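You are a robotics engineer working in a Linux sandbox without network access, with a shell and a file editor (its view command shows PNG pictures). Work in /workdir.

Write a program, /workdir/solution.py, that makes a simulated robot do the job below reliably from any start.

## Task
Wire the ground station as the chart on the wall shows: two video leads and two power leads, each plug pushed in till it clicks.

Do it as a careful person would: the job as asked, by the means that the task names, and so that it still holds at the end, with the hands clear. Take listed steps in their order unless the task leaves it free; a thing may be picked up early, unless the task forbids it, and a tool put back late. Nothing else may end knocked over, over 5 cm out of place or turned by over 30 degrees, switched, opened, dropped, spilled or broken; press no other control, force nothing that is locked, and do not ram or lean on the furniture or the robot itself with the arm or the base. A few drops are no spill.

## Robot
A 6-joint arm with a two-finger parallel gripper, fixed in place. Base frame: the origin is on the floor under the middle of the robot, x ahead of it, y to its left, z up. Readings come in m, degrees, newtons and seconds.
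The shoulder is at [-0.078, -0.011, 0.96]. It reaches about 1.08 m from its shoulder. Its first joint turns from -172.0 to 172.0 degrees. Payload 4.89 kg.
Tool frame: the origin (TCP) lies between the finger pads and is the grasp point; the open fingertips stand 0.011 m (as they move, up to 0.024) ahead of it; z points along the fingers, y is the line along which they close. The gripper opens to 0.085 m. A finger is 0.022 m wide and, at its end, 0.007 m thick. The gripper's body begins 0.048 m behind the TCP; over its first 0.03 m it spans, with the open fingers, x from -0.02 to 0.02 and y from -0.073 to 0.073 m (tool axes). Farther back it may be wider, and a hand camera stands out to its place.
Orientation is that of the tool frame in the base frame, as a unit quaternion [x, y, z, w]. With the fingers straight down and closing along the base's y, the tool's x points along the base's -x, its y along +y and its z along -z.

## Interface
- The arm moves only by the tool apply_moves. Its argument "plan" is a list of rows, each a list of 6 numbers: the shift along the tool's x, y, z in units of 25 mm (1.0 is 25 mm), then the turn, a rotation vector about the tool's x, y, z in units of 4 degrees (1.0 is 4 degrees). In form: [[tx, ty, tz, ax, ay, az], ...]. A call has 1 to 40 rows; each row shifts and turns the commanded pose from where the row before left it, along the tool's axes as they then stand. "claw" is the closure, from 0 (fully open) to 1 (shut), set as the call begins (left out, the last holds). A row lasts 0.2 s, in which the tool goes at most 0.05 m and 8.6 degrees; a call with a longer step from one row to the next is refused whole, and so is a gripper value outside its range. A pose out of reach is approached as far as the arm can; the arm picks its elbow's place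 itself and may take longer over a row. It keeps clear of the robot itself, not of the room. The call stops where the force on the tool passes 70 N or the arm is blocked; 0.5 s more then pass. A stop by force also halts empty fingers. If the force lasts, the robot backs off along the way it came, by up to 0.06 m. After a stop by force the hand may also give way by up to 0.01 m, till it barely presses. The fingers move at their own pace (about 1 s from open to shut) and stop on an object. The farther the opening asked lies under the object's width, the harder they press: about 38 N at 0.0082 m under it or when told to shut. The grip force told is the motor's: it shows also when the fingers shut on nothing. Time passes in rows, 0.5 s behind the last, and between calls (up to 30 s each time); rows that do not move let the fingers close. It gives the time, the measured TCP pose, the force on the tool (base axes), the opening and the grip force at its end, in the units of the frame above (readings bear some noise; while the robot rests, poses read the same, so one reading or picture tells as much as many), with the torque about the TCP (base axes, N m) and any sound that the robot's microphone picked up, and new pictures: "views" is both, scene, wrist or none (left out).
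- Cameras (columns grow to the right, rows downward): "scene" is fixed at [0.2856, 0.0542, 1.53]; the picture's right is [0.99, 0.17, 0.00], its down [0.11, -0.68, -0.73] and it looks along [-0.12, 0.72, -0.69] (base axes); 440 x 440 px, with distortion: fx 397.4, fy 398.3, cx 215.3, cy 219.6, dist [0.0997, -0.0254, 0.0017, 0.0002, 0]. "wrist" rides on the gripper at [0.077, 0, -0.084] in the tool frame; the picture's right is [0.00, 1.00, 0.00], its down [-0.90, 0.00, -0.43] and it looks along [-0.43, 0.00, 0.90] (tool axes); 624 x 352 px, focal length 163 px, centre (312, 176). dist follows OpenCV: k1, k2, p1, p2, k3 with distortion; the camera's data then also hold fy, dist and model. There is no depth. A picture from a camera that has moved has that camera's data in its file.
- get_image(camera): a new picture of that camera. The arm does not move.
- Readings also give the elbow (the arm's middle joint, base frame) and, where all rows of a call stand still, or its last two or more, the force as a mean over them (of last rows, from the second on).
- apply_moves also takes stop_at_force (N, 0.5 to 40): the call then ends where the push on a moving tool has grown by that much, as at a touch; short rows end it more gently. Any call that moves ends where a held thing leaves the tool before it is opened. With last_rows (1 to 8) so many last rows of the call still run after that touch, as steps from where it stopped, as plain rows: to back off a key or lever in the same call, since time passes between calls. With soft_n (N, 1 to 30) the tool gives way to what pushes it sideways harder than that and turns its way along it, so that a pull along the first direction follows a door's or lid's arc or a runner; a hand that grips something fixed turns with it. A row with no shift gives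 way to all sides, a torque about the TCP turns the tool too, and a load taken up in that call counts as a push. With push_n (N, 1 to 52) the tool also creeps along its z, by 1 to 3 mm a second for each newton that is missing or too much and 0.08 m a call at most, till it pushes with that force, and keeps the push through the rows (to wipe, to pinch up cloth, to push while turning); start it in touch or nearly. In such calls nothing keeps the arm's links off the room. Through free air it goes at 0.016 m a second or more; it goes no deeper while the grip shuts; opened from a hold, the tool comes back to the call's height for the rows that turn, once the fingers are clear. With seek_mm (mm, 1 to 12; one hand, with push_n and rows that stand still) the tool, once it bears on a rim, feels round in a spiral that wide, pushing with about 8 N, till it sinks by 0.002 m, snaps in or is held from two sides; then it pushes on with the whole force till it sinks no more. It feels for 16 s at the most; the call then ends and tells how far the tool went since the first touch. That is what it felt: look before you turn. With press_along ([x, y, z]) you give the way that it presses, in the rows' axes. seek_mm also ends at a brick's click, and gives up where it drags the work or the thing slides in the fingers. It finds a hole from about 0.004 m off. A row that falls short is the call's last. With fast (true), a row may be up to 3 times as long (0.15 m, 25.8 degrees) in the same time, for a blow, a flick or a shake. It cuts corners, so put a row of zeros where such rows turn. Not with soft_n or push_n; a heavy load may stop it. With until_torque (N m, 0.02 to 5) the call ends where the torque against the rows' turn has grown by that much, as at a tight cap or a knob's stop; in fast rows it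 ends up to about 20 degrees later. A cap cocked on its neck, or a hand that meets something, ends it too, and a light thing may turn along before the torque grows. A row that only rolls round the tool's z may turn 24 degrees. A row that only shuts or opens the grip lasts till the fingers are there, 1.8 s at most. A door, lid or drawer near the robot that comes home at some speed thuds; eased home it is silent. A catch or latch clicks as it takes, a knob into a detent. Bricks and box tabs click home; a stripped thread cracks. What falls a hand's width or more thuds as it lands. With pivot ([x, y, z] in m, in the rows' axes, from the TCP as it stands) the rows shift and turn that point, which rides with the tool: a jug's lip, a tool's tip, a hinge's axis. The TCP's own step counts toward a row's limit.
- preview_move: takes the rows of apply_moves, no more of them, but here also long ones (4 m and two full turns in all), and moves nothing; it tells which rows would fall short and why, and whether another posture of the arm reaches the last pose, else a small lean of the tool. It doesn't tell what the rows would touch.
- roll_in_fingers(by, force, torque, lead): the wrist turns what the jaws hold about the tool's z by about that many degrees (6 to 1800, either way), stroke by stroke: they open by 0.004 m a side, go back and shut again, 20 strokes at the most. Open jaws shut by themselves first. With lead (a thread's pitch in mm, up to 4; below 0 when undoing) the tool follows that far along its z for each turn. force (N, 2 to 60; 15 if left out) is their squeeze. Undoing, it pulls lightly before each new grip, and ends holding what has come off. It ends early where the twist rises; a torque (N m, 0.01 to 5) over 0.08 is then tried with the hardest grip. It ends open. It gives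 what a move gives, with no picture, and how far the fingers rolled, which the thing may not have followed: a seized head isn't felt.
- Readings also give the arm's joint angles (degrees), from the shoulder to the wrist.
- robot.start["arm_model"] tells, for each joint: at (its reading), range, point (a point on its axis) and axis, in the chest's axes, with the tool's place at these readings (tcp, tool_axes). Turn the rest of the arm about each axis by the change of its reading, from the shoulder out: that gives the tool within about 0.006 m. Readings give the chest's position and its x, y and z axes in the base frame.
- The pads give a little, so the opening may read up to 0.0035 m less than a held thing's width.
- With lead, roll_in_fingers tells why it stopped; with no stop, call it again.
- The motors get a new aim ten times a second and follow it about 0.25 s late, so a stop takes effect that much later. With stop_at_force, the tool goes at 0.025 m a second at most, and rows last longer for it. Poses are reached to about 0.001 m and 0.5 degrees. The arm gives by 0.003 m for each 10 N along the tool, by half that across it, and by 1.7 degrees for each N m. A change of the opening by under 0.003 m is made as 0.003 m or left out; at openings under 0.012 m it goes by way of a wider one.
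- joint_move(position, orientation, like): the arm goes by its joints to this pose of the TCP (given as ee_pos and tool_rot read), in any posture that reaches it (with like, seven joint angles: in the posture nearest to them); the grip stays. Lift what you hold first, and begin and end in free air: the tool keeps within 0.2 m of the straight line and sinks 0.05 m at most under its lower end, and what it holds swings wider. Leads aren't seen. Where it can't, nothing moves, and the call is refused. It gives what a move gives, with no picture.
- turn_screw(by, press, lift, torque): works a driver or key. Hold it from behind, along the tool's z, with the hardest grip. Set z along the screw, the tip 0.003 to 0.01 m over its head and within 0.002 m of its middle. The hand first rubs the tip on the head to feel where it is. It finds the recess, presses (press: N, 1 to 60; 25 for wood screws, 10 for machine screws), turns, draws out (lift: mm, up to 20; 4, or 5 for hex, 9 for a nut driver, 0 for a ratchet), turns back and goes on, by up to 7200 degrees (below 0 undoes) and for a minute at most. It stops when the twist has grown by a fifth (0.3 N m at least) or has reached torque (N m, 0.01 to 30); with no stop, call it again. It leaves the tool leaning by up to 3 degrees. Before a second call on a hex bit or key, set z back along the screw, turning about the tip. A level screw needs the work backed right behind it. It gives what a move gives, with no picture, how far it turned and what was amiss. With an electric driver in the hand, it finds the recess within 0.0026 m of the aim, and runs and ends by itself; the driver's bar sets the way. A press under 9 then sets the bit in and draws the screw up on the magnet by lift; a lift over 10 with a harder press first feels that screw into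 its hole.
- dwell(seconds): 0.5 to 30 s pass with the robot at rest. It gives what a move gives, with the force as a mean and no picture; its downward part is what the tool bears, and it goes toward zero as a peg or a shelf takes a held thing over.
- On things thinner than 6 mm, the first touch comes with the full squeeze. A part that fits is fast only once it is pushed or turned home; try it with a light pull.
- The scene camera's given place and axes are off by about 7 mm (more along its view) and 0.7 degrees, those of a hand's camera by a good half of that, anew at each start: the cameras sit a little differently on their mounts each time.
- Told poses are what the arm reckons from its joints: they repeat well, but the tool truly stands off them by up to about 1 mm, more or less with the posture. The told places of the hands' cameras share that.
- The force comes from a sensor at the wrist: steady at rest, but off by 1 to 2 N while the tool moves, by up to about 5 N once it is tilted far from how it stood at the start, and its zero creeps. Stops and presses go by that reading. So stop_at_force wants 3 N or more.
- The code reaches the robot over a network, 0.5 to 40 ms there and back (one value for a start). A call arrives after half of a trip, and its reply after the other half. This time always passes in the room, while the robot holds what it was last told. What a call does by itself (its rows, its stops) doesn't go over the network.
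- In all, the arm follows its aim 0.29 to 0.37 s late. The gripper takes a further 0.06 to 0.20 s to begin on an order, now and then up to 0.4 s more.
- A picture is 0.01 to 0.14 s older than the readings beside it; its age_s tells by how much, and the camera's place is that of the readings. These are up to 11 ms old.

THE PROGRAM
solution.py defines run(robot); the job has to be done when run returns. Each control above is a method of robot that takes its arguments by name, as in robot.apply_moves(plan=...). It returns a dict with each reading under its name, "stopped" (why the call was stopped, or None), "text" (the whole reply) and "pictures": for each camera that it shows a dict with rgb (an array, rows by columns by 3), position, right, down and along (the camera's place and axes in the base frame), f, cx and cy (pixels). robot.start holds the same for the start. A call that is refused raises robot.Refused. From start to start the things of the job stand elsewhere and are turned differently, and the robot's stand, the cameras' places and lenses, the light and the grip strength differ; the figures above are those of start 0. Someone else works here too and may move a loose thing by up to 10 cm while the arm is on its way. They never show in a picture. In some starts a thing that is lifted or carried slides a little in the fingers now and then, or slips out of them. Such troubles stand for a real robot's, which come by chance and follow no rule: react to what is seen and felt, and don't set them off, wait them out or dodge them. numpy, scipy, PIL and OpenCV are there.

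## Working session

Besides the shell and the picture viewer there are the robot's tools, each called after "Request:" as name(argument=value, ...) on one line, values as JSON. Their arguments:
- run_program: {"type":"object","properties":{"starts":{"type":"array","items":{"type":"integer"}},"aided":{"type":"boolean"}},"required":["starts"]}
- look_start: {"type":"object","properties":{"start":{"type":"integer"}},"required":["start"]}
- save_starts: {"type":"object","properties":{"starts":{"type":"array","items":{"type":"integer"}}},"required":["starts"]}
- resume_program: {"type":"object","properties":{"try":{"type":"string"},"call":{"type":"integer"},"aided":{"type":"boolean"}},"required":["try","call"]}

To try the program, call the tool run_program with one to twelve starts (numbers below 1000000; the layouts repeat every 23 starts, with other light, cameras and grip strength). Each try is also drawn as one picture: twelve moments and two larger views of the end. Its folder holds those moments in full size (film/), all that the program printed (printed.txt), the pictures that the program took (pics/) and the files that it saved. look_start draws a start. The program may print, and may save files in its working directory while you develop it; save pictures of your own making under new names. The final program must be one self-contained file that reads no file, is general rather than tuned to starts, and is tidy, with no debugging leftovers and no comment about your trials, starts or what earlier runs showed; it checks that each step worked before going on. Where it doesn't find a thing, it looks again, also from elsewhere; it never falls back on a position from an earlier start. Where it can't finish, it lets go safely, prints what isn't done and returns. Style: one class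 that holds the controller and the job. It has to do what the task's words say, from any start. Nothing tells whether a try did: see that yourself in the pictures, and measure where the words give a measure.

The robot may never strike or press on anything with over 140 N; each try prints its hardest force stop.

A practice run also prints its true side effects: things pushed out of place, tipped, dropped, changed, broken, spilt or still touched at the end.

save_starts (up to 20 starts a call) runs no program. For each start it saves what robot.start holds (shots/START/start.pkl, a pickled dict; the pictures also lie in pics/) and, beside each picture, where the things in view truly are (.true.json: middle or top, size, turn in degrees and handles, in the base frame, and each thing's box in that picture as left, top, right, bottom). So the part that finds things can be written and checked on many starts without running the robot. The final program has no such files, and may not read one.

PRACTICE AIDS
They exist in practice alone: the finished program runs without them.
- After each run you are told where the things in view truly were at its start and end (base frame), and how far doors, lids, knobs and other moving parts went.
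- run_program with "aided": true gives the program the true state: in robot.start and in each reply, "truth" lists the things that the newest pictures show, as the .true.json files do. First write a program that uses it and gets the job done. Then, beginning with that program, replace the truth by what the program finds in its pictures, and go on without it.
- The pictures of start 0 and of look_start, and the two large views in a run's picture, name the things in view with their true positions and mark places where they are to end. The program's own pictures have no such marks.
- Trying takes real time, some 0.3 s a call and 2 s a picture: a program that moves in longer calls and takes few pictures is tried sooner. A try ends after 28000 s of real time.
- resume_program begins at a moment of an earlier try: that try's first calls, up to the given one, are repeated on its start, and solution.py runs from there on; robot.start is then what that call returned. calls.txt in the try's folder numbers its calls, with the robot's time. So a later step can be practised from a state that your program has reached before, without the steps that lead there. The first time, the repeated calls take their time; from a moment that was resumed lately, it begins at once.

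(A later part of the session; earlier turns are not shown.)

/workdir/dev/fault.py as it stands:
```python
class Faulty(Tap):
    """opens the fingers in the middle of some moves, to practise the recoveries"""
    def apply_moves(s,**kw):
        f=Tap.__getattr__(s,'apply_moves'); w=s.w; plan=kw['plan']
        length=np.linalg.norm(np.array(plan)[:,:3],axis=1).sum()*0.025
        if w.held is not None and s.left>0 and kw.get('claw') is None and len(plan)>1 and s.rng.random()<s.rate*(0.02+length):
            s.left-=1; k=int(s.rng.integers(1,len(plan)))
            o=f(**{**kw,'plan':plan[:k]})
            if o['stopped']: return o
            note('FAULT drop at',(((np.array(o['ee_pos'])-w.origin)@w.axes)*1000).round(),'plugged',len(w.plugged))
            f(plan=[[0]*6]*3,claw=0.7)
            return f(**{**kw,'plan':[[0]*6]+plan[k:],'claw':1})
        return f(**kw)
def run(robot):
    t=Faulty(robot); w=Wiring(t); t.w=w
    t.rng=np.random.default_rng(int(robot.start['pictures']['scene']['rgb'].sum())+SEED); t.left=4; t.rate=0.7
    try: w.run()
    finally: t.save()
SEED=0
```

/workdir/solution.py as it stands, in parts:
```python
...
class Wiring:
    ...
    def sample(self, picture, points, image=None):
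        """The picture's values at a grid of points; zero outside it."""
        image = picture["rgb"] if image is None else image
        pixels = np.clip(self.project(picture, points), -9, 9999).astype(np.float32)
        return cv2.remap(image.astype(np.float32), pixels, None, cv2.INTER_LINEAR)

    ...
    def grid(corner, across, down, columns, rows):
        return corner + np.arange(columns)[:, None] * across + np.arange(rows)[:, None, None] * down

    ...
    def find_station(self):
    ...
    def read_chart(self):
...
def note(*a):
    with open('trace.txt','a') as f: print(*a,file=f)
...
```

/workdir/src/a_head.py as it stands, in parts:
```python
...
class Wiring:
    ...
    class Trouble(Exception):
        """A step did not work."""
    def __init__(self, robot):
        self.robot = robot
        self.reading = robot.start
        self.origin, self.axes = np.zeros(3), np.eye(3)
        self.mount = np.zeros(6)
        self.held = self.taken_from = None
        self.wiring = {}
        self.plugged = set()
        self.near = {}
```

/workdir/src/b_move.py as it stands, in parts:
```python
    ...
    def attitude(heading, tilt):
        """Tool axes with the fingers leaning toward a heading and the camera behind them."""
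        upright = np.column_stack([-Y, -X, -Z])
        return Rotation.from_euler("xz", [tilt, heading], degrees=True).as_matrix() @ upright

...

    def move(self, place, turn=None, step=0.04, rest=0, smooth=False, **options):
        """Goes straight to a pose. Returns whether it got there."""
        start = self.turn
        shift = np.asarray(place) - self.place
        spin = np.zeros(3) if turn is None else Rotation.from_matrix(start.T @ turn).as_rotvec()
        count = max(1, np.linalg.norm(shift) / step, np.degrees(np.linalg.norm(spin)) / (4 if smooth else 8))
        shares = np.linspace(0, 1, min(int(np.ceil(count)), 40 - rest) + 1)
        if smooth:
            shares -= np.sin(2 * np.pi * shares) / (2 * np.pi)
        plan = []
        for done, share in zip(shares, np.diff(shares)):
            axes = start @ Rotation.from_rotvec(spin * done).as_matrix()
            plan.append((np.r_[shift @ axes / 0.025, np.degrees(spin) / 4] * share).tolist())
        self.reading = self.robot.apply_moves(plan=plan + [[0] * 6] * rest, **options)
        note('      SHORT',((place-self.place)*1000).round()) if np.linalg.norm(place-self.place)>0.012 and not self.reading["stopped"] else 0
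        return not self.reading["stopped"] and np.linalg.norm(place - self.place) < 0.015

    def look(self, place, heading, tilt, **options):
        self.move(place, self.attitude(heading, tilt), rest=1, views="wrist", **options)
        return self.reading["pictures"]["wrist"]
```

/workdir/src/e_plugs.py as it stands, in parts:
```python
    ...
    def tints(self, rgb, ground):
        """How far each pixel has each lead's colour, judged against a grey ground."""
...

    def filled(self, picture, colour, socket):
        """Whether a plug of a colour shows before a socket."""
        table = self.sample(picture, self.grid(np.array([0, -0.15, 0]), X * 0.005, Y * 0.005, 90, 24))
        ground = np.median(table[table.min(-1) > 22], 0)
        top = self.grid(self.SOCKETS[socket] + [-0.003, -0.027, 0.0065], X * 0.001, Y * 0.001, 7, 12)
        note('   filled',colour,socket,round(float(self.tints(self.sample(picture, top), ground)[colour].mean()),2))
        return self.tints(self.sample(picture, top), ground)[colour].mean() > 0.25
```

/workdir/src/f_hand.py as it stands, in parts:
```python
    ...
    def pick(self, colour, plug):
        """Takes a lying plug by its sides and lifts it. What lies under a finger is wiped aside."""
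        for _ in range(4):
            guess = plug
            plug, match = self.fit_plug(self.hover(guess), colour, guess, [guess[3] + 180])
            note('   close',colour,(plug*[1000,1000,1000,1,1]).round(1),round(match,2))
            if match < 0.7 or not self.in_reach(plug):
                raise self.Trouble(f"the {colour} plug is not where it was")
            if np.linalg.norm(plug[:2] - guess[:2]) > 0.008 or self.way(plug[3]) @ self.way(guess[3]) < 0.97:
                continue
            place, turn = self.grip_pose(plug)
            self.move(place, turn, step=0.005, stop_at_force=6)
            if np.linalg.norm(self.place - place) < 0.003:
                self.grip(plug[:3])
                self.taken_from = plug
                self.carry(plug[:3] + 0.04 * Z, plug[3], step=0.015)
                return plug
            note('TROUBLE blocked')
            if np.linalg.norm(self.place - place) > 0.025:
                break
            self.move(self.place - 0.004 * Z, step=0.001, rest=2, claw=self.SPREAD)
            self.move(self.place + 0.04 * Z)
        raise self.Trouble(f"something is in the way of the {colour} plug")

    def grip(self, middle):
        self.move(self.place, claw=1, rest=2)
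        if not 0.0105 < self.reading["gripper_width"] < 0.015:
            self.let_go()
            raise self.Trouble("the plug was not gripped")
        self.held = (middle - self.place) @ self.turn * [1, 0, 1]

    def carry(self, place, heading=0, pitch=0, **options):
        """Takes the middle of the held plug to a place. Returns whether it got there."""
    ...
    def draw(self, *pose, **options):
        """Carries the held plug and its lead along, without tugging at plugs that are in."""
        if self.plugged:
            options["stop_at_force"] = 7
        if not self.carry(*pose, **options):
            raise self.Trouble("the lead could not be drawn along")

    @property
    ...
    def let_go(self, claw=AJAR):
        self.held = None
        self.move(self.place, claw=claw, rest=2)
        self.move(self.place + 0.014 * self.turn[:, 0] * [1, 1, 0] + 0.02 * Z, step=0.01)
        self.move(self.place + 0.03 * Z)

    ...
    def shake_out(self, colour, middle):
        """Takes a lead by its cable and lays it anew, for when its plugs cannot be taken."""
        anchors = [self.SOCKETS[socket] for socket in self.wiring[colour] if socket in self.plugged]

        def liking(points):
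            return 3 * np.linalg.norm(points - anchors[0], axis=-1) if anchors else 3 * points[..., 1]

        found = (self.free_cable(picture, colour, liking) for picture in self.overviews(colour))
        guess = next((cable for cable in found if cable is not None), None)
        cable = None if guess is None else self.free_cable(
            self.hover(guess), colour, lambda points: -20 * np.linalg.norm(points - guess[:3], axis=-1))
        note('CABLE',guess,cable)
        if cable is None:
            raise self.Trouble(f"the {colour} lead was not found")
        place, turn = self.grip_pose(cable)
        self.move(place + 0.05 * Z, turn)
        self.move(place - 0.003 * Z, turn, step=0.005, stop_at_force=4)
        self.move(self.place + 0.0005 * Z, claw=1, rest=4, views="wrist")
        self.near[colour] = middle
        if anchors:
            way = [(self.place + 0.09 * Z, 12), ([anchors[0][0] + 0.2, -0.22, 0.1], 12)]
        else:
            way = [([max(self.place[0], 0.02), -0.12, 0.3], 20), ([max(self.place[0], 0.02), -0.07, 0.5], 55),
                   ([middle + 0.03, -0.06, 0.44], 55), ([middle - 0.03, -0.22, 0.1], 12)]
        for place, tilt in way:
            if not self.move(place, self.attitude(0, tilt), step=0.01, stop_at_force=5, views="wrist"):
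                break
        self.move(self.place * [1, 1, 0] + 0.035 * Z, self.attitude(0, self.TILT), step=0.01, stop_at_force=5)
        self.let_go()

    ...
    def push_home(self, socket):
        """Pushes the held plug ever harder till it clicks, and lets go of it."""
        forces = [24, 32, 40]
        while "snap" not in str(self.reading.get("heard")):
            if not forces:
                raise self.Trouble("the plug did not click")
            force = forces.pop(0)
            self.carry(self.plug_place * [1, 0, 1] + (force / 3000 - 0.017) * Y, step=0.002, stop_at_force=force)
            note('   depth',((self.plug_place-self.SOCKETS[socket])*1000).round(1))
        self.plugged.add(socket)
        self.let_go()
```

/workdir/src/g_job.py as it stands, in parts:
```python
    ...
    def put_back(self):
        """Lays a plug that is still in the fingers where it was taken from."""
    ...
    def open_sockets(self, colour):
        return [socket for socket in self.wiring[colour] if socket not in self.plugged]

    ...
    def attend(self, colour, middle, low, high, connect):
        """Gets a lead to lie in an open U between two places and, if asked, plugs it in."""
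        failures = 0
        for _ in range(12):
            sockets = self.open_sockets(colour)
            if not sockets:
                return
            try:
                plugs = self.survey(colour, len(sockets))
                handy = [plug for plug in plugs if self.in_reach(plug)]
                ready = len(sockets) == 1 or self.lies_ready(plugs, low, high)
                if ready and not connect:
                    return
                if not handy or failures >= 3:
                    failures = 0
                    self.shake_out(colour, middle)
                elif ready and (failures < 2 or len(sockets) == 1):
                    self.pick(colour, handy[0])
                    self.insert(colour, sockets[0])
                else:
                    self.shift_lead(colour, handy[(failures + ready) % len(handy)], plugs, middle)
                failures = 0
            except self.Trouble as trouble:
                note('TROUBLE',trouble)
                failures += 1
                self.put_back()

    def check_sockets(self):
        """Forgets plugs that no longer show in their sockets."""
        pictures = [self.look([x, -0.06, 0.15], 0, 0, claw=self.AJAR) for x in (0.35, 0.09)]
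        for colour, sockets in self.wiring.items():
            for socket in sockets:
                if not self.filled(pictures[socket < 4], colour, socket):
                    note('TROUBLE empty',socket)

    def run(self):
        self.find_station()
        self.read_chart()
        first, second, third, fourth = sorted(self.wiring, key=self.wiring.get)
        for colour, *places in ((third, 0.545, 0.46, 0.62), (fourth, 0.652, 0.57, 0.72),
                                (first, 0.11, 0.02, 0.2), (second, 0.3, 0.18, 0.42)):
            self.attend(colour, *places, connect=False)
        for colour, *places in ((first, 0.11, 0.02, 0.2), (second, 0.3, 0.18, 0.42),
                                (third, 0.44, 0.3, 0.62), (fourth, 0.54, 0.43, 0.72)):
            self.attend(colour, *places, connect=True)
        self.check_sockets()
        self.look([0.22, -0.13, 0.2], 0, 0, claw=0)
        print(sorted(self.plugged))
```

View /workdir/v/wrist.png

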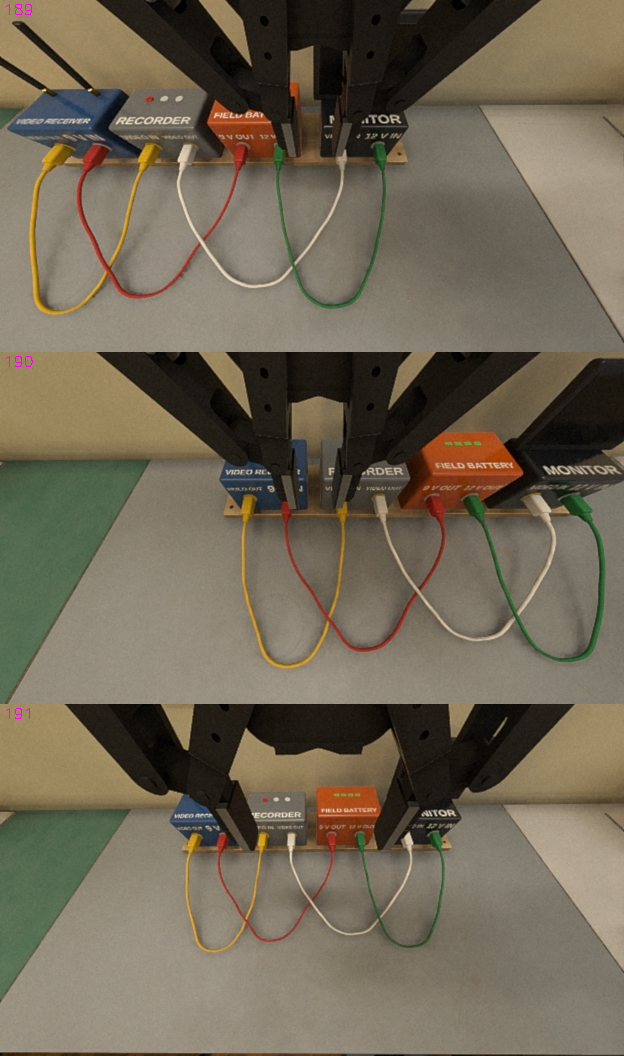

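```bash
cd /workdir && cp -r src dev/src_015 && python3 - <<'E'
import re
def sub(f,a,b,n=1):
    s=open(f).read(); assert s.count(a)>=1,(f,a); s=s.replace(a,b) if n==0 else s.replace(a,b,n); open(f,'w').write(s)
sub('src/a_head.py','''        self.plugged = set()
''','''        self.plugged = set()
        self.tugged = False
''')
sub('src/b_move.py','''        return not self.reading["stopped"] and np.linalg.norm(place - self.place) < 0.015
''','''        self.tugged |= self.heard("pop")
        return not self.reading["stopped"] and np.linalg.norm(place - self.place) < 0.015
''')
sub('src/b_move.py','''    def move(self, place''','''    def heard(self, sound):
        return sound in str(self.reading.get("heard"))

    def move(self, place''')
s=open('src/e_plugs.py').read()
i=s.index('    def filled(')
s=s[:i]+'''    def filled_sockets(self):
        """The sockets before which a plug of the right colour shows."""
        pictures = [self.look([x, -0.035, 0.145], 0, 0, claw=self.AJAR) for x in (0.35, 0.09)]
        filled = set()
        for colour, sockets in self.wiring.items():
            for socket in sockets:
                picture = pictures[socket < 4]
                table = self.sample(picture, self.grid(-0.15 * Y, X * 0.005, Y * 0.005, 90, 24))
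                top = self.grid(self.SOCKETS[socket] + [-0.003, -0.025, 0.0065], X * 0.001, Y * 0.001, 7, 12)
                note('   filled',colour,socket,round(float(self.tints(self.sample(picture, top), np.median(table, (0, 1)))[colour].mean()),2))
                if self.tints(self.sample(picture, top), np.median(table, (0, 1)))[colour].mean() > 0.25:
                    filled.add(socket)
        return filled
'''
open('src/e_plugs.py','w').write(s)
sub('src/f_hand.py','''                self.grip(plug[:3])
                self.taken_from''','''                if not self.grip(plug[:3]):
                    raise self.Trouble(f"the {colour} plug was not gripped")
                self.taken_from''')
sub('src/f_hand.py','''        self.move(self.place, claw=1, rest=2)
        if not 0.0105 < self.reading["gripper_width"] < 0.015:
            self.let_go()
            raise self.Trouble("the plug was not gripped")
        self.held = (middle - self.place) @ self.turn * [1, 0, 1]
''','''        """Shuts the fingers on a plug. Returns whether they hold one."""
        self.move(self.place, claw=1, rest=2)
        self.held = (middle - self.place) @ self.turn * [1, 0, 1]
        if not 0.0105 < self.reading["gripper_width"] < 0.015:
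            self.let_go()
        return self.held is not None
''')
sub('src/f_hand.py','''        if not self.carry(*pose, **options):
            raise''','''        if not self.carry(*pose, **options):
            self.tugged |= bool(self.plugged)
            raise''')
sub('src/f_hand.py','''stop_at_force=5, views="wrist"):
                break''','''stop_at_force=5, views="wrist"):
                self.tugged |= bool(self.plugged)
                break''')
sub('src/f_hand.py','''while "snap" not in str(self.reading.get("heard")):''','''while not self.heard("snap"):''')
open('src/f_hand.py','a').write('''
    def press_again(self, socket):
        """Feels for a plug in a socket and pushes it to its stop. Returns whether one was there."""
        place = self.SOCKETS[socket] + [0, -0.031, 0.02]
        self.plugged.discard(socket)
        self.move(place + 0.07 * Z, self.attitude(0, self.TILT), claw=self.AJAR)
        self.move(place, step=0.005, stop_at_force=6)
        if self.grip(place - 0.02 * Z):
            self.move(self.place + 0.025 * Y, step=0.002, stop_at_force=28)
            if self.reading["gripper_width"] > 0.009:
                self.plugged.add(socket)
            self.let_go()
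        note('PRESS',socket,socket in self.plugged)
        return socket in self.plugged
''')
s=open('src/g_job.py').read()
s=s.replace('''                handy = [plug''','''                if len(plugs) < len(sockets) and connect and any(map(self.press_again, sockets)):
                    continue
                handy = [plug''')
i=s.index('    def check_sockets(')
s=s[:i]+'''    def check_sockets(self):
        """Goes over the plugs that do not show in their sockets, or over all after a tug."""
        doubtful = self.plugged - (set() if self.tugged else self.filled_sockets())
        self.tugged = False
        for socket in sorted(doubtful):
            self.press_again(socket)

    def wire(self):
        """Sorts the leads along the table, then plugs them in from left to right."""
        first, second, third, fourth = sorted(self.wiring, key=self.wiring.get)
        for colour, *places in ((third, 0.545, 0.46, 0.62), (fourth, 0.652, 0.57, 0.72),
                                (first, 0.11, 0.02, 0.2), (second, 0.3, 0.18, 0.42)):
            self.attend(colour, *places, connect=False)
        for _ in range(3):
            for colour, *places in ((first, 0.11, 0.02, 0.2), (second, 0.3, 0.18, 0.42),
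                                    (third, 0.44, 0.3, 0.62), (fourth, 0.54, 0.43, 0.72)):
                self.attend(colour, *places, connect=True)
            self.check_sockets()
            if len(self.plugged) == len(self.SOCKETS):
                return

    def run(self):
        try:
            self.find_station()
            self.read_chart()
            self.wire()
        except (self.Trouble, self.robot.Refused) as trouble:
            print("Stopped:", trouble)
            self.put_back()
        self.move(self.place * [1, 1, 0] + max(self.place[2], 0.2) * Z, claw=0)
        undone = [colour for colour in self.PINS if colour not in self.wiring or self.open_sockets(colour)]
        print("Not plugged in: the " + ", ".join(undone) + " lead" if undone else "All eight plugs are in.")
'''
open('src/g_job.py','w').write(s)
E
cat src/g_job.py | sed -n 20,60p; sh dev/build.sh dev/fault.py; python3 -c "import ast;ast.parse(open('solution.py').read())"
```

```text
                        for plug in plugs))

    def attend(self, colour, middle, low, high, connect):
        """Gets a lead to lie in an open U between two places and, if asked, plugs it in."""
        failures = 0
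        for _ in range(12):
            sockets = self.open_sockets(colour)
            if not sockets:
                return
            try:
                plugs = self.survey(colour, len(sockets))
                if len(plugs) < len(sockets) and connect and any(map(self.press_again, sockets)):
                    continue
                handy = [plug for plug in plugs if self.in_reach(plug)]
                ready = len(sockets) == 1 or self.lies_ready(plugs, low, high)
                if ready and not connect:
                    return
                if not handy or failures >= 3:
                    failures = 0
                    self.shake_out(colour, middle)
                elif ready and (failures < 2 or len(sockets) == 1):
                    self.pick(colour, handy[0])
                    self.insert(colour, sockets[0])
                else:
                    self.shift_lead(colour, handy[(failures + ready) % len(handy)], plugs, middle)
                failures = 0
            except self.Trouble as trouble:
                note('TROUBLE',trouble)
                failures += 1
                self.put_back()

    def check_sockets(self):
        """Goes over the plugs that do not show in their sockets, or over all after a tug."""
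        doubtful = self.plugged - (set() if self.tugged else self.filled_sockets())
        self.tugged = False
        for socket in sorted(doubtful):
            self.press_again(socket)

    def wire(self):
        """Sorts the leads along the table, then plugs them in from left to right."""
        first, second, third, fourth = sorted(self.wiring, key=self.wiring.get)
```

Request:
run_program(starts=[2,6,7,11,16,21], aided=true)

```text
start 2: the program ran to its end; ended at 828 s after 348 calls; force stops 0; side effects: none; picture: runs/016_start2/film.png
truly, at the start (base frame, m): yellow video lead middle [0.247, 0.397, 0.743]; yellow video plug middle [0.301, 0.502, 0.746], turned -38.0 degrees; yellow video plug middle [0.337, 0.474, 0.746], turned -38.0 degrees; white video lead middle [0.079, 0.643, 0.743]; white video plug middle [0.149, 0.738, 0.746], turned -47.0 degrees; white video plug middle [0.18, 0.704, 0.746], turned -47.0 degrees; red power lead middle [0.189, 0.591, 0.743]; red power plug middle [0.246, 0.693, 0.746], turned -40.0 degrees; red power plug middle [0.281, 0.663, 0.746], turned -40.0 degrees; green power lead middle [-0.044, 0.711, 0.743]; green power plug middle [0.052, 0.776, 0.746], turned -67.0 degrees; green power plug middle [0.07, 0.733, 0.746], turned -67.0 degrees
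truly, at the end (base frame, m): yellow video lead middle [0.083, 0.761, 0.762]; yellow video plug middle [0.117, 0.882, 0.786], turned -45.0 degrees; yellow video plug middle [0.206, 0.794, 0.786], turned -45.0 degrees; white video lead middle [0.246, 0.612, 0.761]; white video plug middle [0.243, 0.757, 0.786], turned -45.0 degrees; white video plug middle [0.389, 0.61, 0.786], turned -46.0 degrees; red power lead middle [0.162, 0.696, 0.766]; red power plug middle [0.152, 0.844, 0.785], turned -45.0 degrees; red power plug middle [0.293, 0.704, 0.786], turned -45.0 degrees; green power lead middle [0.301, 0.543, 0.763]; green power plug middle [0.329, 0.667, 0.786], turned -45.0 degrees; green power plug middle [0.425, 0.572, 0.786], turned -45.0 degrees
truly, parts that move: brown carton left top flap turns from 90 (shut) to 0 (open) degrees: 0 at the start, 0 to 0 on the way, 0 at the end
All eight plugs are in.

start 6: the program ran to its end; ended at 1702 s after 804 calls; force stops 0; side effects: none; picture: runs/016_start6/film.png
truly, at the start (base frame, m): yellow video lead middle [0.352, 0.437, 0.743]; yellow video plug middle [0.426, 0.531, 0.746], turned -46.0 degrees; yellow video plug middle [0.454, 0.496, 0.746], turned -55.0 degrees; white video lead middle [0.138, 0.631, 0.743]; white video plug middle [0.237, 0.697, 0.746], turned -67.0 degrees; white video plug middle [0.254, 0.655, 0.746], turned -67.0 degrees; red power lead middle [0.302, 0.503, 0.743]; red power plug middle [0.33, 0.617, 0.746], turned -24.0 degrees; red power plug middle [0.372, 0.596, 0.746], turned -27.0 degrees; green power lead middle [0.045, 0.725, 0.743]; green power plug middle [0.13, 0.805, 0.746], turned -58.0 degrees; green power plug middle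 [0.154, 0.767, 0.746], turned -58.0 degrees; address label middle [0.578, 0.125, 0.815], turned -45.0 degrees; label feeder middle [0.605, 0.152, 0.777], turned -45.0 degrees
truly, at the end (base frame, m): yellow video lead middle [0.153, 0.76, 0.763]; yellow video plug middle [0.188, 0.882, 0.786], turned -45.0 degrees; yellow video plug middle [0.277, 0.794, 0.786], turned -45.0 degrees; white video lead middle [0.313, 0.614, 0.763]; white video plug middle [0.313, 0.757, 0.786], turned -45.0 degrees; white video plug middle [0.46, 0.61, 0.786], turned -45.0 degrees; red power lead middle [0.216, 0.677, 0.783]; red power plug middle [0.219, 0.555, 0.746], turned 133.0 degrees; red power plug middle [0.223, 0.844, 0.786], turned 110.0 degrees; green power lead middle [0.36, 0.575, 0.766]; green power plug middle [0.4, 0.667, 0.787], turned -131.0 degrees; green power plug middle [0.495, 0.571, 0.784], turned -45.0 degrees; label feeder middle [0.605, 0.152, 0.777], turned -45.0 degrees
Not plugged in: the red lead

start 7: the program ran to its end; ended at 626 s after 283 calls; force stops 0; side effects: none; picture: runs/016_start7/film.png
truly, at the start (base frame, m): yellow video lead middle [0.355, 0.404, 0.743]; yellow video plug middle [0.374, 0.521, 0.746], turned -20.0 degrees; yellow video plug middle [0.417, 0.506, 0.746], turned -20.0 degrees; white video lead middle [0.2, 0.593, 0.743]; white video plug middle [0.247, 0.701, 0.746], turned -35.0 degrees; white video plug middle [0.285, 0.675, 0.746], turned -35.0 degrees; red power lead middle [0.308, 0.54, 0.743]; red power plug middle [0.364, 0.642, 0.746], turned -40.0 degrees; red power plug middle [0.399, 0.613, 0.746], turned -40.0 degrees; green power lead middle [0.08, 0.754, 0.743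]; green power plug middle [0.112, 0.865, 0.746], turned -28.0 degrees; green power plug middle [0.153, 0.844, 0.746], turned -28.0 degrees
truly, at the end (base frame, m): yellow video lead middle [0.152, 0.761, 0.766]; yellow video plug middle [0.188, 0.882, 0.786], turned -46.0 degrees; yellow video plug middle [0.276, 0.794, 0.786], turned -45.0 degrees; white video lead middle [0.313, 0.613, 0.762]; white video plug middle [0.313, 0.757, 0.786], turned -45.0 degrees; white video plug middle [0.46, 0.61, 0.786], turned -46.0 degrees; red power lead middle [0.224, 0.704, 0.762]; red power plug middle [0.223, 0.844, 0.786], turned -45.0 degrees; red power plug middle [0.363, 0.704, 0.786], turned -45.0 degrees; green power lead middle [0.371, 0.543, 0.763]; green power plug middle [0.4, 0.667, 0.786], turned -45.0 degrees; green power plug middle [0.495, 0.572, 0.786], turned -45.0 degrees
truly, parts that move: brown carton left top flap turns from 90 (shut) to 0 (open) degrees: 0 at the start, 0 to 0 on the way, 0 at the end
All eight plugs are in.

start 11: the program ran to its end; ended at 518 s after 238 calls; force stops 0; side effects: none; picture: runs/016_start11/film.png
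truly, at the start (base frame, m): yellow video lead middle [0.396, 0.484, 0.743]; yellow video plug middle [0.467, 0.579, 0.746], turned -48.0 degrees; yellow video plug middle [0.498, 0.545, 0.746], turned -48.0 degrees; white video lead middle [0.237, 0.609, 0.743]; white video plug middle [0.264, 0.725, 0.746], turned -24.0 degrees; white video plug middle [0.306, 0.706, 0.746], turned -24.0 degrees; red power lead middle [0.33, 0.565, 0.743]; red power plug middle [0.349, 0.68, 0.746], turned -21.0 degrees; red power plug middle [0.392, 0.664, 0.746], turned -21.0 degrees; green power lead middle [0.126, 0.774, 0.743]; green power plug middle [0.177, 0.878, 0.746], turned -37.0 degrees; green power plug middle [0.213, 0.85, 0.746], turned -37.0 degrees
truly, at the end (base frame, m): yellow video lead middle [0.224, 0.76, 0.763]; yellow video plug middle [0.259, 0.882, 0.786], turned -45.0 degrees; yellow video plug middle [0.347, 0.794, 0.786], turned -45.0 degrees; white video lead middle [0.385, 0.612, 0.763]; white video plug middle [0.384, 0.757, 0.786], turned -45.0 degrees; white video plug middle [0.531, 0.61, 0.786], turned -45.0 degrees; red power lead middle [0.291, 0.703, 0.764]; red power plug middle [0.294, 0.844, 0.786], turned -45.0 degrees; red power plug middle [0.434, 0.704, 0.786], turned -45.0 degrees; green power lead middle [0.449, 0.539, 0.77]; green power plug middle [0.566, 0.572, 0.786], turned 135.0 degrees; green power plug middle [0.471, 0.667, 0.786], turned -45.0 degrees
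truly, parts that move: brown carton left top flap turns from 90 (shut) to 0 (open) degrees: 0 at the start, 0 to 0 on the way, 0 at the end
All eight plugs are in.

start 16: the program ran to its end; ended at 734 s after 301 calls; force stops 0; side effects: none; picture: runs/016_start16/film.png
truly, at the start (base frame, m): yellow video lead middle [0.35, 0.444, 0.743]; yellow video plug middle [0.445, 0.516, 0.746], turned -64.0 degrees; yellow video plug middle [0.465, 0.475, 0.746], turned -64.0 degrees; white video lead middle [0.173, 0.665, 0.744]; white video plug middle [0.261, 0.746, 0.746], turned -55.0 degrees; white video plug middle [0.284, 0.706, 0.746], turned -61.0 degrees; red power lead middle [0.233, 0.575, 0.743]; red power plug middle [0.337, 0.628, 0.746], turned -75.0 degrees; red power plug middle [0.349, 0.583, 0.746], turned -75.0 degrees; green power lead middle [0.117, 0.692, 0.743]; green power plug middle [0.161, 0.801, 0.746], turned -35.0 degrees; green power plug middle [0.198, 0.774, 0.746], turned -38.0 degrees; address label middle [0.613, 0.09, 0.815], turned -45.0 degrees; label feeder middle [0.64, 0.117, 0.777], turned -45.0 degrees; wheel box middle [0.53, 0.013, 0.755], turned -40.0 degrees; gyro box middle [0.431, -0.015, 0.753], turned 52.0 degrees
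truly, at the end (base frame, m): yellow video lead middle [0.188, 0.725, 0.763]; yellow video plug middle [0.223, 0.847, 0.786], turned -45.0 degrees; yellow video plug middle [0.312, 0.759, 0.786], turned -45.0 degrees; white video lead middle [0.35, 0.577, 0.763]; white video plug middle [0.349, 0.722, 0.786], turned -45.0 degrees; white video plug middle [0.496, 0.575, 0.786], turned -45.0 degrees; red power lead middle [0.256, 0.668, 0.764]; red power plug middle [0.259, 0.809, 0.786], turned -45.0 degrees; red power plug middle [0.399, 0.669, 0.786], turned -45.0 degrees; green power lead middle [0.415, 0.507, 0.773]; green power plug middle [0.531, 0.537, 0.786], turned 136.0 degrees; green power plug middle [0.435, 0.632, 0.786], turned -39.0 degrees
truly, parts that move: brown carton left top flap turns from 90 (shut) to 0 (open) degrees: 0 at the start, 0 to 0 on the way, 0 at the end
All eight plugs are in.

start 21: the program ran to its end; ended at 977 s after 418 calls; force stops 0; side effects: none; picture: runs/016_start21/film.png
truly, at the start (base frame, m): yellow video lead middle [0.427, 0.378, 0.743]; yellow video plug middle [0.465, 0.491, 0.746], turned -30.0 degrees; yellow video plug middle [0.505, 0.468, 0.746], turned -30.0 degrees; white video lead middle [0.157, 0.603, 0.744]; white video plug middle [0.24, 0.685, 0.746], turned -54.0 degrees; white video plug middle [0.268, 0.648, 0.746], turned -58.0 degrees; red power lead middle [0.293, 0.54, 0.743]; red power plug middle [0.338, 0.648, 0.746], turned -34.0 degrees; red power plug middle [0.376, 0.622, 0.746], turned -34.0 degrees; green power lead middle [0.095, 0.625, 0.744]; green power plug middle [0.139, 0.734, 0.746], turned -32.0 degrees; green power plug middle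 [0.177, 0.707, 0.746], turned -36.0 degrees; address label middle [0.613, 0.09, 0.815], turned -45.0 degrees; label feeder middle [0.64, 0.117, 0.777], turned -45.0 degrees
truly, at the end (base frame, m): yellow video lead middle [0.188, 0.725, 0.763]; yellow video plug middle [0.223, 0.847, 0.786], turned -45.0 degrees; yellow video plug middle [0.312, 0.759, 0.786], turned -45.0 degrees; white video lead middle [0.351, 0.581, 0.774]; white video plug middle [0.349, 0.722, 0.786], turned 86.0 degrees; white video plug middle [0.496, 0.575, 0.786], turned -45.0 degrees; red power lead middle [0.256, 0.667, 0.765]; red power plug middle [0.259, 0.809, 0.786], turned -45.0 degrees; red power plug middle [0.399, 0.669, 0.786], turned -45.0 degrees; green power lead middle [0.407, 0.507, 0.762]; green power plug middle [0.435, 0.632, 0.785], turned -45.0 degrees; green power plug middle [0.531, 0.537, 0.786], turned -45.0 degrees
All eight plugs are in.
```

```bash
cd /workdir && for r in runs/016_start{2,7,11,16,21}; do echo == $r; grep -E "TROUBLE|SHORT|CABLE|FAULT|PRESS" $r/trace.txt | cut -c1-150;  grep filled $r/trace.txt | awk '{printf "%s ",$4}'; echo; done; echo; r=runs/016_start6;  grep -nE "TROUBLE|SHORT|CABLE|FAULT|PRESS|SURVEY" $r/trace.txt | cut -c1-130 | head -70
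```

```text
== runs/016_start2
FAULT drop at [673. -93. 511.] plugged 0
TROUBLE the plug slipped out of the fingers
FAULT drop at [144. -91. 508.] plugged 0
TROUBLE the plug slipped out of the fingers
TROUBLE blocked
FAULT drop at [491. -90.  69.] plugged 4
TROUBLE the plug slipped out of the fingers
FAULT drop at [215. -86. 103.] plugged 4
TROUBLE the plug slipped out of the fingers
TROUBLE the white plug is not where it was
CABLE [  0.5    -0.108   0.002 -70.      0.   ] [  0.502  -0.11    0.002 -70.      0.   ]
      SHORT [ 0. 13.  0.]
TROUBLE the plug did not click
      SHORT [  0. -14.   2.]
TROUBLE missed
TROUBLE the plug did not click
PRESS 6 True
1.04 0.83 0.53 0.0 0.93 1.02 0.77 0.72 
== runs/016_start7
FAULT drop at [ 211. -146.  282.] plugged 0
TROUBLE the plug slipped out of the fingers
FAULT drop at [ 224. -175.  230.] plugged 0
TROUBLE the plug slipped out of the fingers
TROUBLE blocked
TROUBLE blocked
TROUBLE blocked
TROUBLE blocked
TROUBLE something is in the way of the white plug
CABLE [ 0.2   -0.108  0.002 10.     0.   ] [ 0.2   -0.108  0.002 10.     0.   ]
FAULT drop at [   5. -148.  229.] plugged 0
TROUBLE the plug slipped out of the fingers
FAULT drop at [ 431. -117.  562.] plugged 0
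TROUBLE the plug slipped out of the fingers
CABLE [  0.294  -0.072   0.002 -60.      0.   ] [  0.294  -0.074   0.002 -60.      0.   ]
      SHORT [ -1. -13.  -2.]
PRESS 6 True
1.03 0.81 0.39 0.0 0.9 1.04 0.79 0.76 
== runs/016_start11
FAULT drop at [ 527. -144.  156.] plugged 0
TROUBLE the plug slipped out of the fingers
FAULT drop at [685. -77. 496.] plugged 0
TROUBLE the plug slipped out of the fingers
FAULT drop at [ 384. -162.  229.] plugged 0
TROUBLE the plug slipped out of the fingers
FAULT drop at [ 399. -135.  148.] plugged 0
TROUBLE the plug slipped out of the fingers
PRESS 6 True
1.04 0.89 0.94 0.04 0.98 1.05 0.8 0.76 
== runs/016_start16
FAULT drop at [ 14. -90.  83.] plugged 0
TROUBLE the plug slipped out of the fingers
FAULT drop at [ 91. -99. 193.] plugged 0
TROUBLE the plug slipped out of the fingers
FAULT drop at [192. -90. 557.] plugged 0
TROUBLE the plug slipped out of the fingers
CABLE [-0.034 -0.078  0.002 90.     0.   ] [ -0.032  -0.11    0.002 -80.      0.   ]
TROUBLE the green plug was not gripped
FAULT drop at [ 634. -104.  289.] plugged 0
TROUBLE the plug slipped out of the fingers
CABLE [  0.532  -0.074   0.002 -80.      0.   ] [  0.538  -0.08    0.002 -80.      0.   ]
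PRESS 6 True
1.06 0.85 0.6 0.01 0.92 1.08 0.84 0.8 
== runs/016_start21
FAULT drop at [ 130. -156.  131.] plugged 0
TROUBLE the plug slipped out of the fingers
FAULT drop at [511. -53. 371.] plugged 0
TROUBLE the plug slipped out of the fingers
CABLE [ 0.584 -0.116  0.002 80.     0.   ] [ 0.584 -0.12   0.002 60.     0.   ]
TROUBLE blocked
TROUBLE blocked
TROUBLE blocked
TROUBLE blocked
TROUBLE something is in the way of the white plug
TROUBLE blocked
TROUBLE blocked
TROUBLE blocked
TROUBLE blocked
TROUBLE something is in the way of the white plug
FAULT drop at [ 534. -157.   40.] plugged 0
TROUBLE the plug slipped out of the fingers
CABLE [  0.488  -0.236   0.002 -20.      0.   ] [  0.488  -0.236   0.002 -20.      0.   ]
FAULT drop at [ 526. -191.  229.] plugged 0
TROUBLE the plug slipped out of the fingers
PRESS 3 False
PRESS 6 False
PRESS 6 True
0.96 0.78 0.39 0.0 0.78 1.06 0.75 0.8 

21:SURVEY white [array([ 207., -128.,  -22.]), array([ 163., -110.,  -20.])]
47:SURVEY white [array([512., -86.,   1.]), array([562., -98.,  -4.])]
51:SURVEY green [array([  56., -118.,  -11.]), array([  11., -108.,  -10.])]
68:FAULT drop at [ 618. -102.   63.] plugged 0
74:TROUBLE the plug slipped out of the fingers
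78:SURVEY green [array([602., -92.,  -2.]), array([661., -93.,  -5.])]
82:SURVEY yellow [array([ 463., -100.,  -12.]), array([419., -94.,  -2.])]
107:SURVEY yellow [array([ 121., -101.,   -1.]), array([ 77., -85.,   1.])]
111:SURVEY red [array([333., -84.,  16.]), array([289., -99.,  20.])]
115:SURVEY yellow [array([ 121., -102.,   -1.]), array([ 77., -85.,   1.])]
137:SURVEY yellow [array([123., -99., -15.])]
160:SURVEY red [array([332., -84.,  17.]), array([288., -99.,  21.])]
182:SURVEY red [array([325., -81., -54.])]
198:FAULT drop at [250. -20.  67.] plugged 3
206:TROUBLE the plug did not click
208:      SHORT [ -0. -18.   1.]
221:SURVEY red [array([238.,   8.,  -1.]), array([11., 16.,  4.])]
225:CABLE [  0.194  -0.142   0.002 -30.      0.   ] [  0.196  -0.142   0.002 -30.      0.   ]
242:SURVEY red [array([ 14.,  11., 180.])]
246:CABLE [  0.214  -0.12    0.002 -40.      0.   ] [  0.208  -0.122   0.002 -30.      0.   ]
263:SURVEY red [array([  15.,   11., -177.])]
267:CABLE [  0.178  -0.168   0.002 -50.      0.   ] [  0.178  -0.168   0.002 -50.      0.   ]
281:SURVEY red [array([248., -46.,  11.]), array([315., -50., -41.])]
304:SURVEY white [array([563., -98.,  -5.]), array([512., -86.,   0.])]
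313:FAULT drop at [177. -75.  97.] plugged 4
319:TROUBLE the plug slipped out of the fingers
327:SURVEY white [array([ 492., -108.,  -72.]), array([183., -61.,  46.])]
352:SURVEY white [array([424., -93.,   4.]), array([475., -87.,   1.])]
375:SURVEY white [array([463., -84., -62.])]
398:SURVEY green [array([602., -92.,  -2.]), array([661., -93.,  -5.])]
420:SURVEY green [array([ 610., -102.,  -76.])]
447:PRESS 0 True
454:PRESS 1 False
462:PRESS 2 True
470:PRESS 3 True
478:PRESS 4 True
486:PRESS 5 True
494:PRESS 6 True
502:PRESS 7 True
505:SURVEY red [array([341., -43., -47.])]
509:CABLE [  0.218  -0.174   0.002 -20.      0.   ] [  0.22   -0.176   0.002 -30.      0.   ]
522:SURVEY red [array([325., -29., -58.])]
526:CABLE [ 0.228 -0.182  0.002 30.     0.   ] [ 0.23  -0.18   0.002 30.     0.   ]
541:SURVEY red [array([313., -40., -26.])]
546:TROUBLE blocked
547:TROUBLE something is in the way of the red plug
551:SURVEY red [array([310., -41., -24.])]
556:TROUBLE blocked
557:TROUBLE something is in the way of the red plug
563:SURVEY red [array([312., -40., -25.])]
568:TROUBLE blocked
569:TROUBLE something is in the way of the red plug
573:SURVEY red [array([311., -40., -24.])]
577:CABLE [  0.24   -0.182   0.002 -20.      0.   ] [  0.244  -0.188   0.002 -20.      0.   ]
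595:SURVEY red [array([306., -45., -37.])]
600:TROUBLE blocked
601:TROUBLE something is in the way of the red plug
609:SURVEY red [array([240.,  -1.,   3.]), array([305., -45., -35.])]
613:CABLE [  0.238  -0.188   0.002 -10.      0.   ] [  0.236  -0.196   0.002 -10.      0.   ]
627:SURVEY red [array([299., -48., -36.])]
635:TROUBLE the lead could not be drawn along
646:SURVEY red [array([296., -48., -47.])]
650:CABLE [  0.198  -0.194   0.002 -60.      0.   ] [  0.2    -0.196   0.002 -70.      0.   ]
667:SURVEY red [array([ 305., -199., -158.]), array([275., -35., -43.])]
671:CABLE [ 0.3   -0.19   0.002 20.     0.   ] [ 0.302 -0.198  0.002 30.     0.   ]
687:SURVEY red [array([ 291., -107.,   67.])]
714:PRESS 0 True
722:PRESS 1 True
730:PRESS 2 True
738:PRESS 3 True
```

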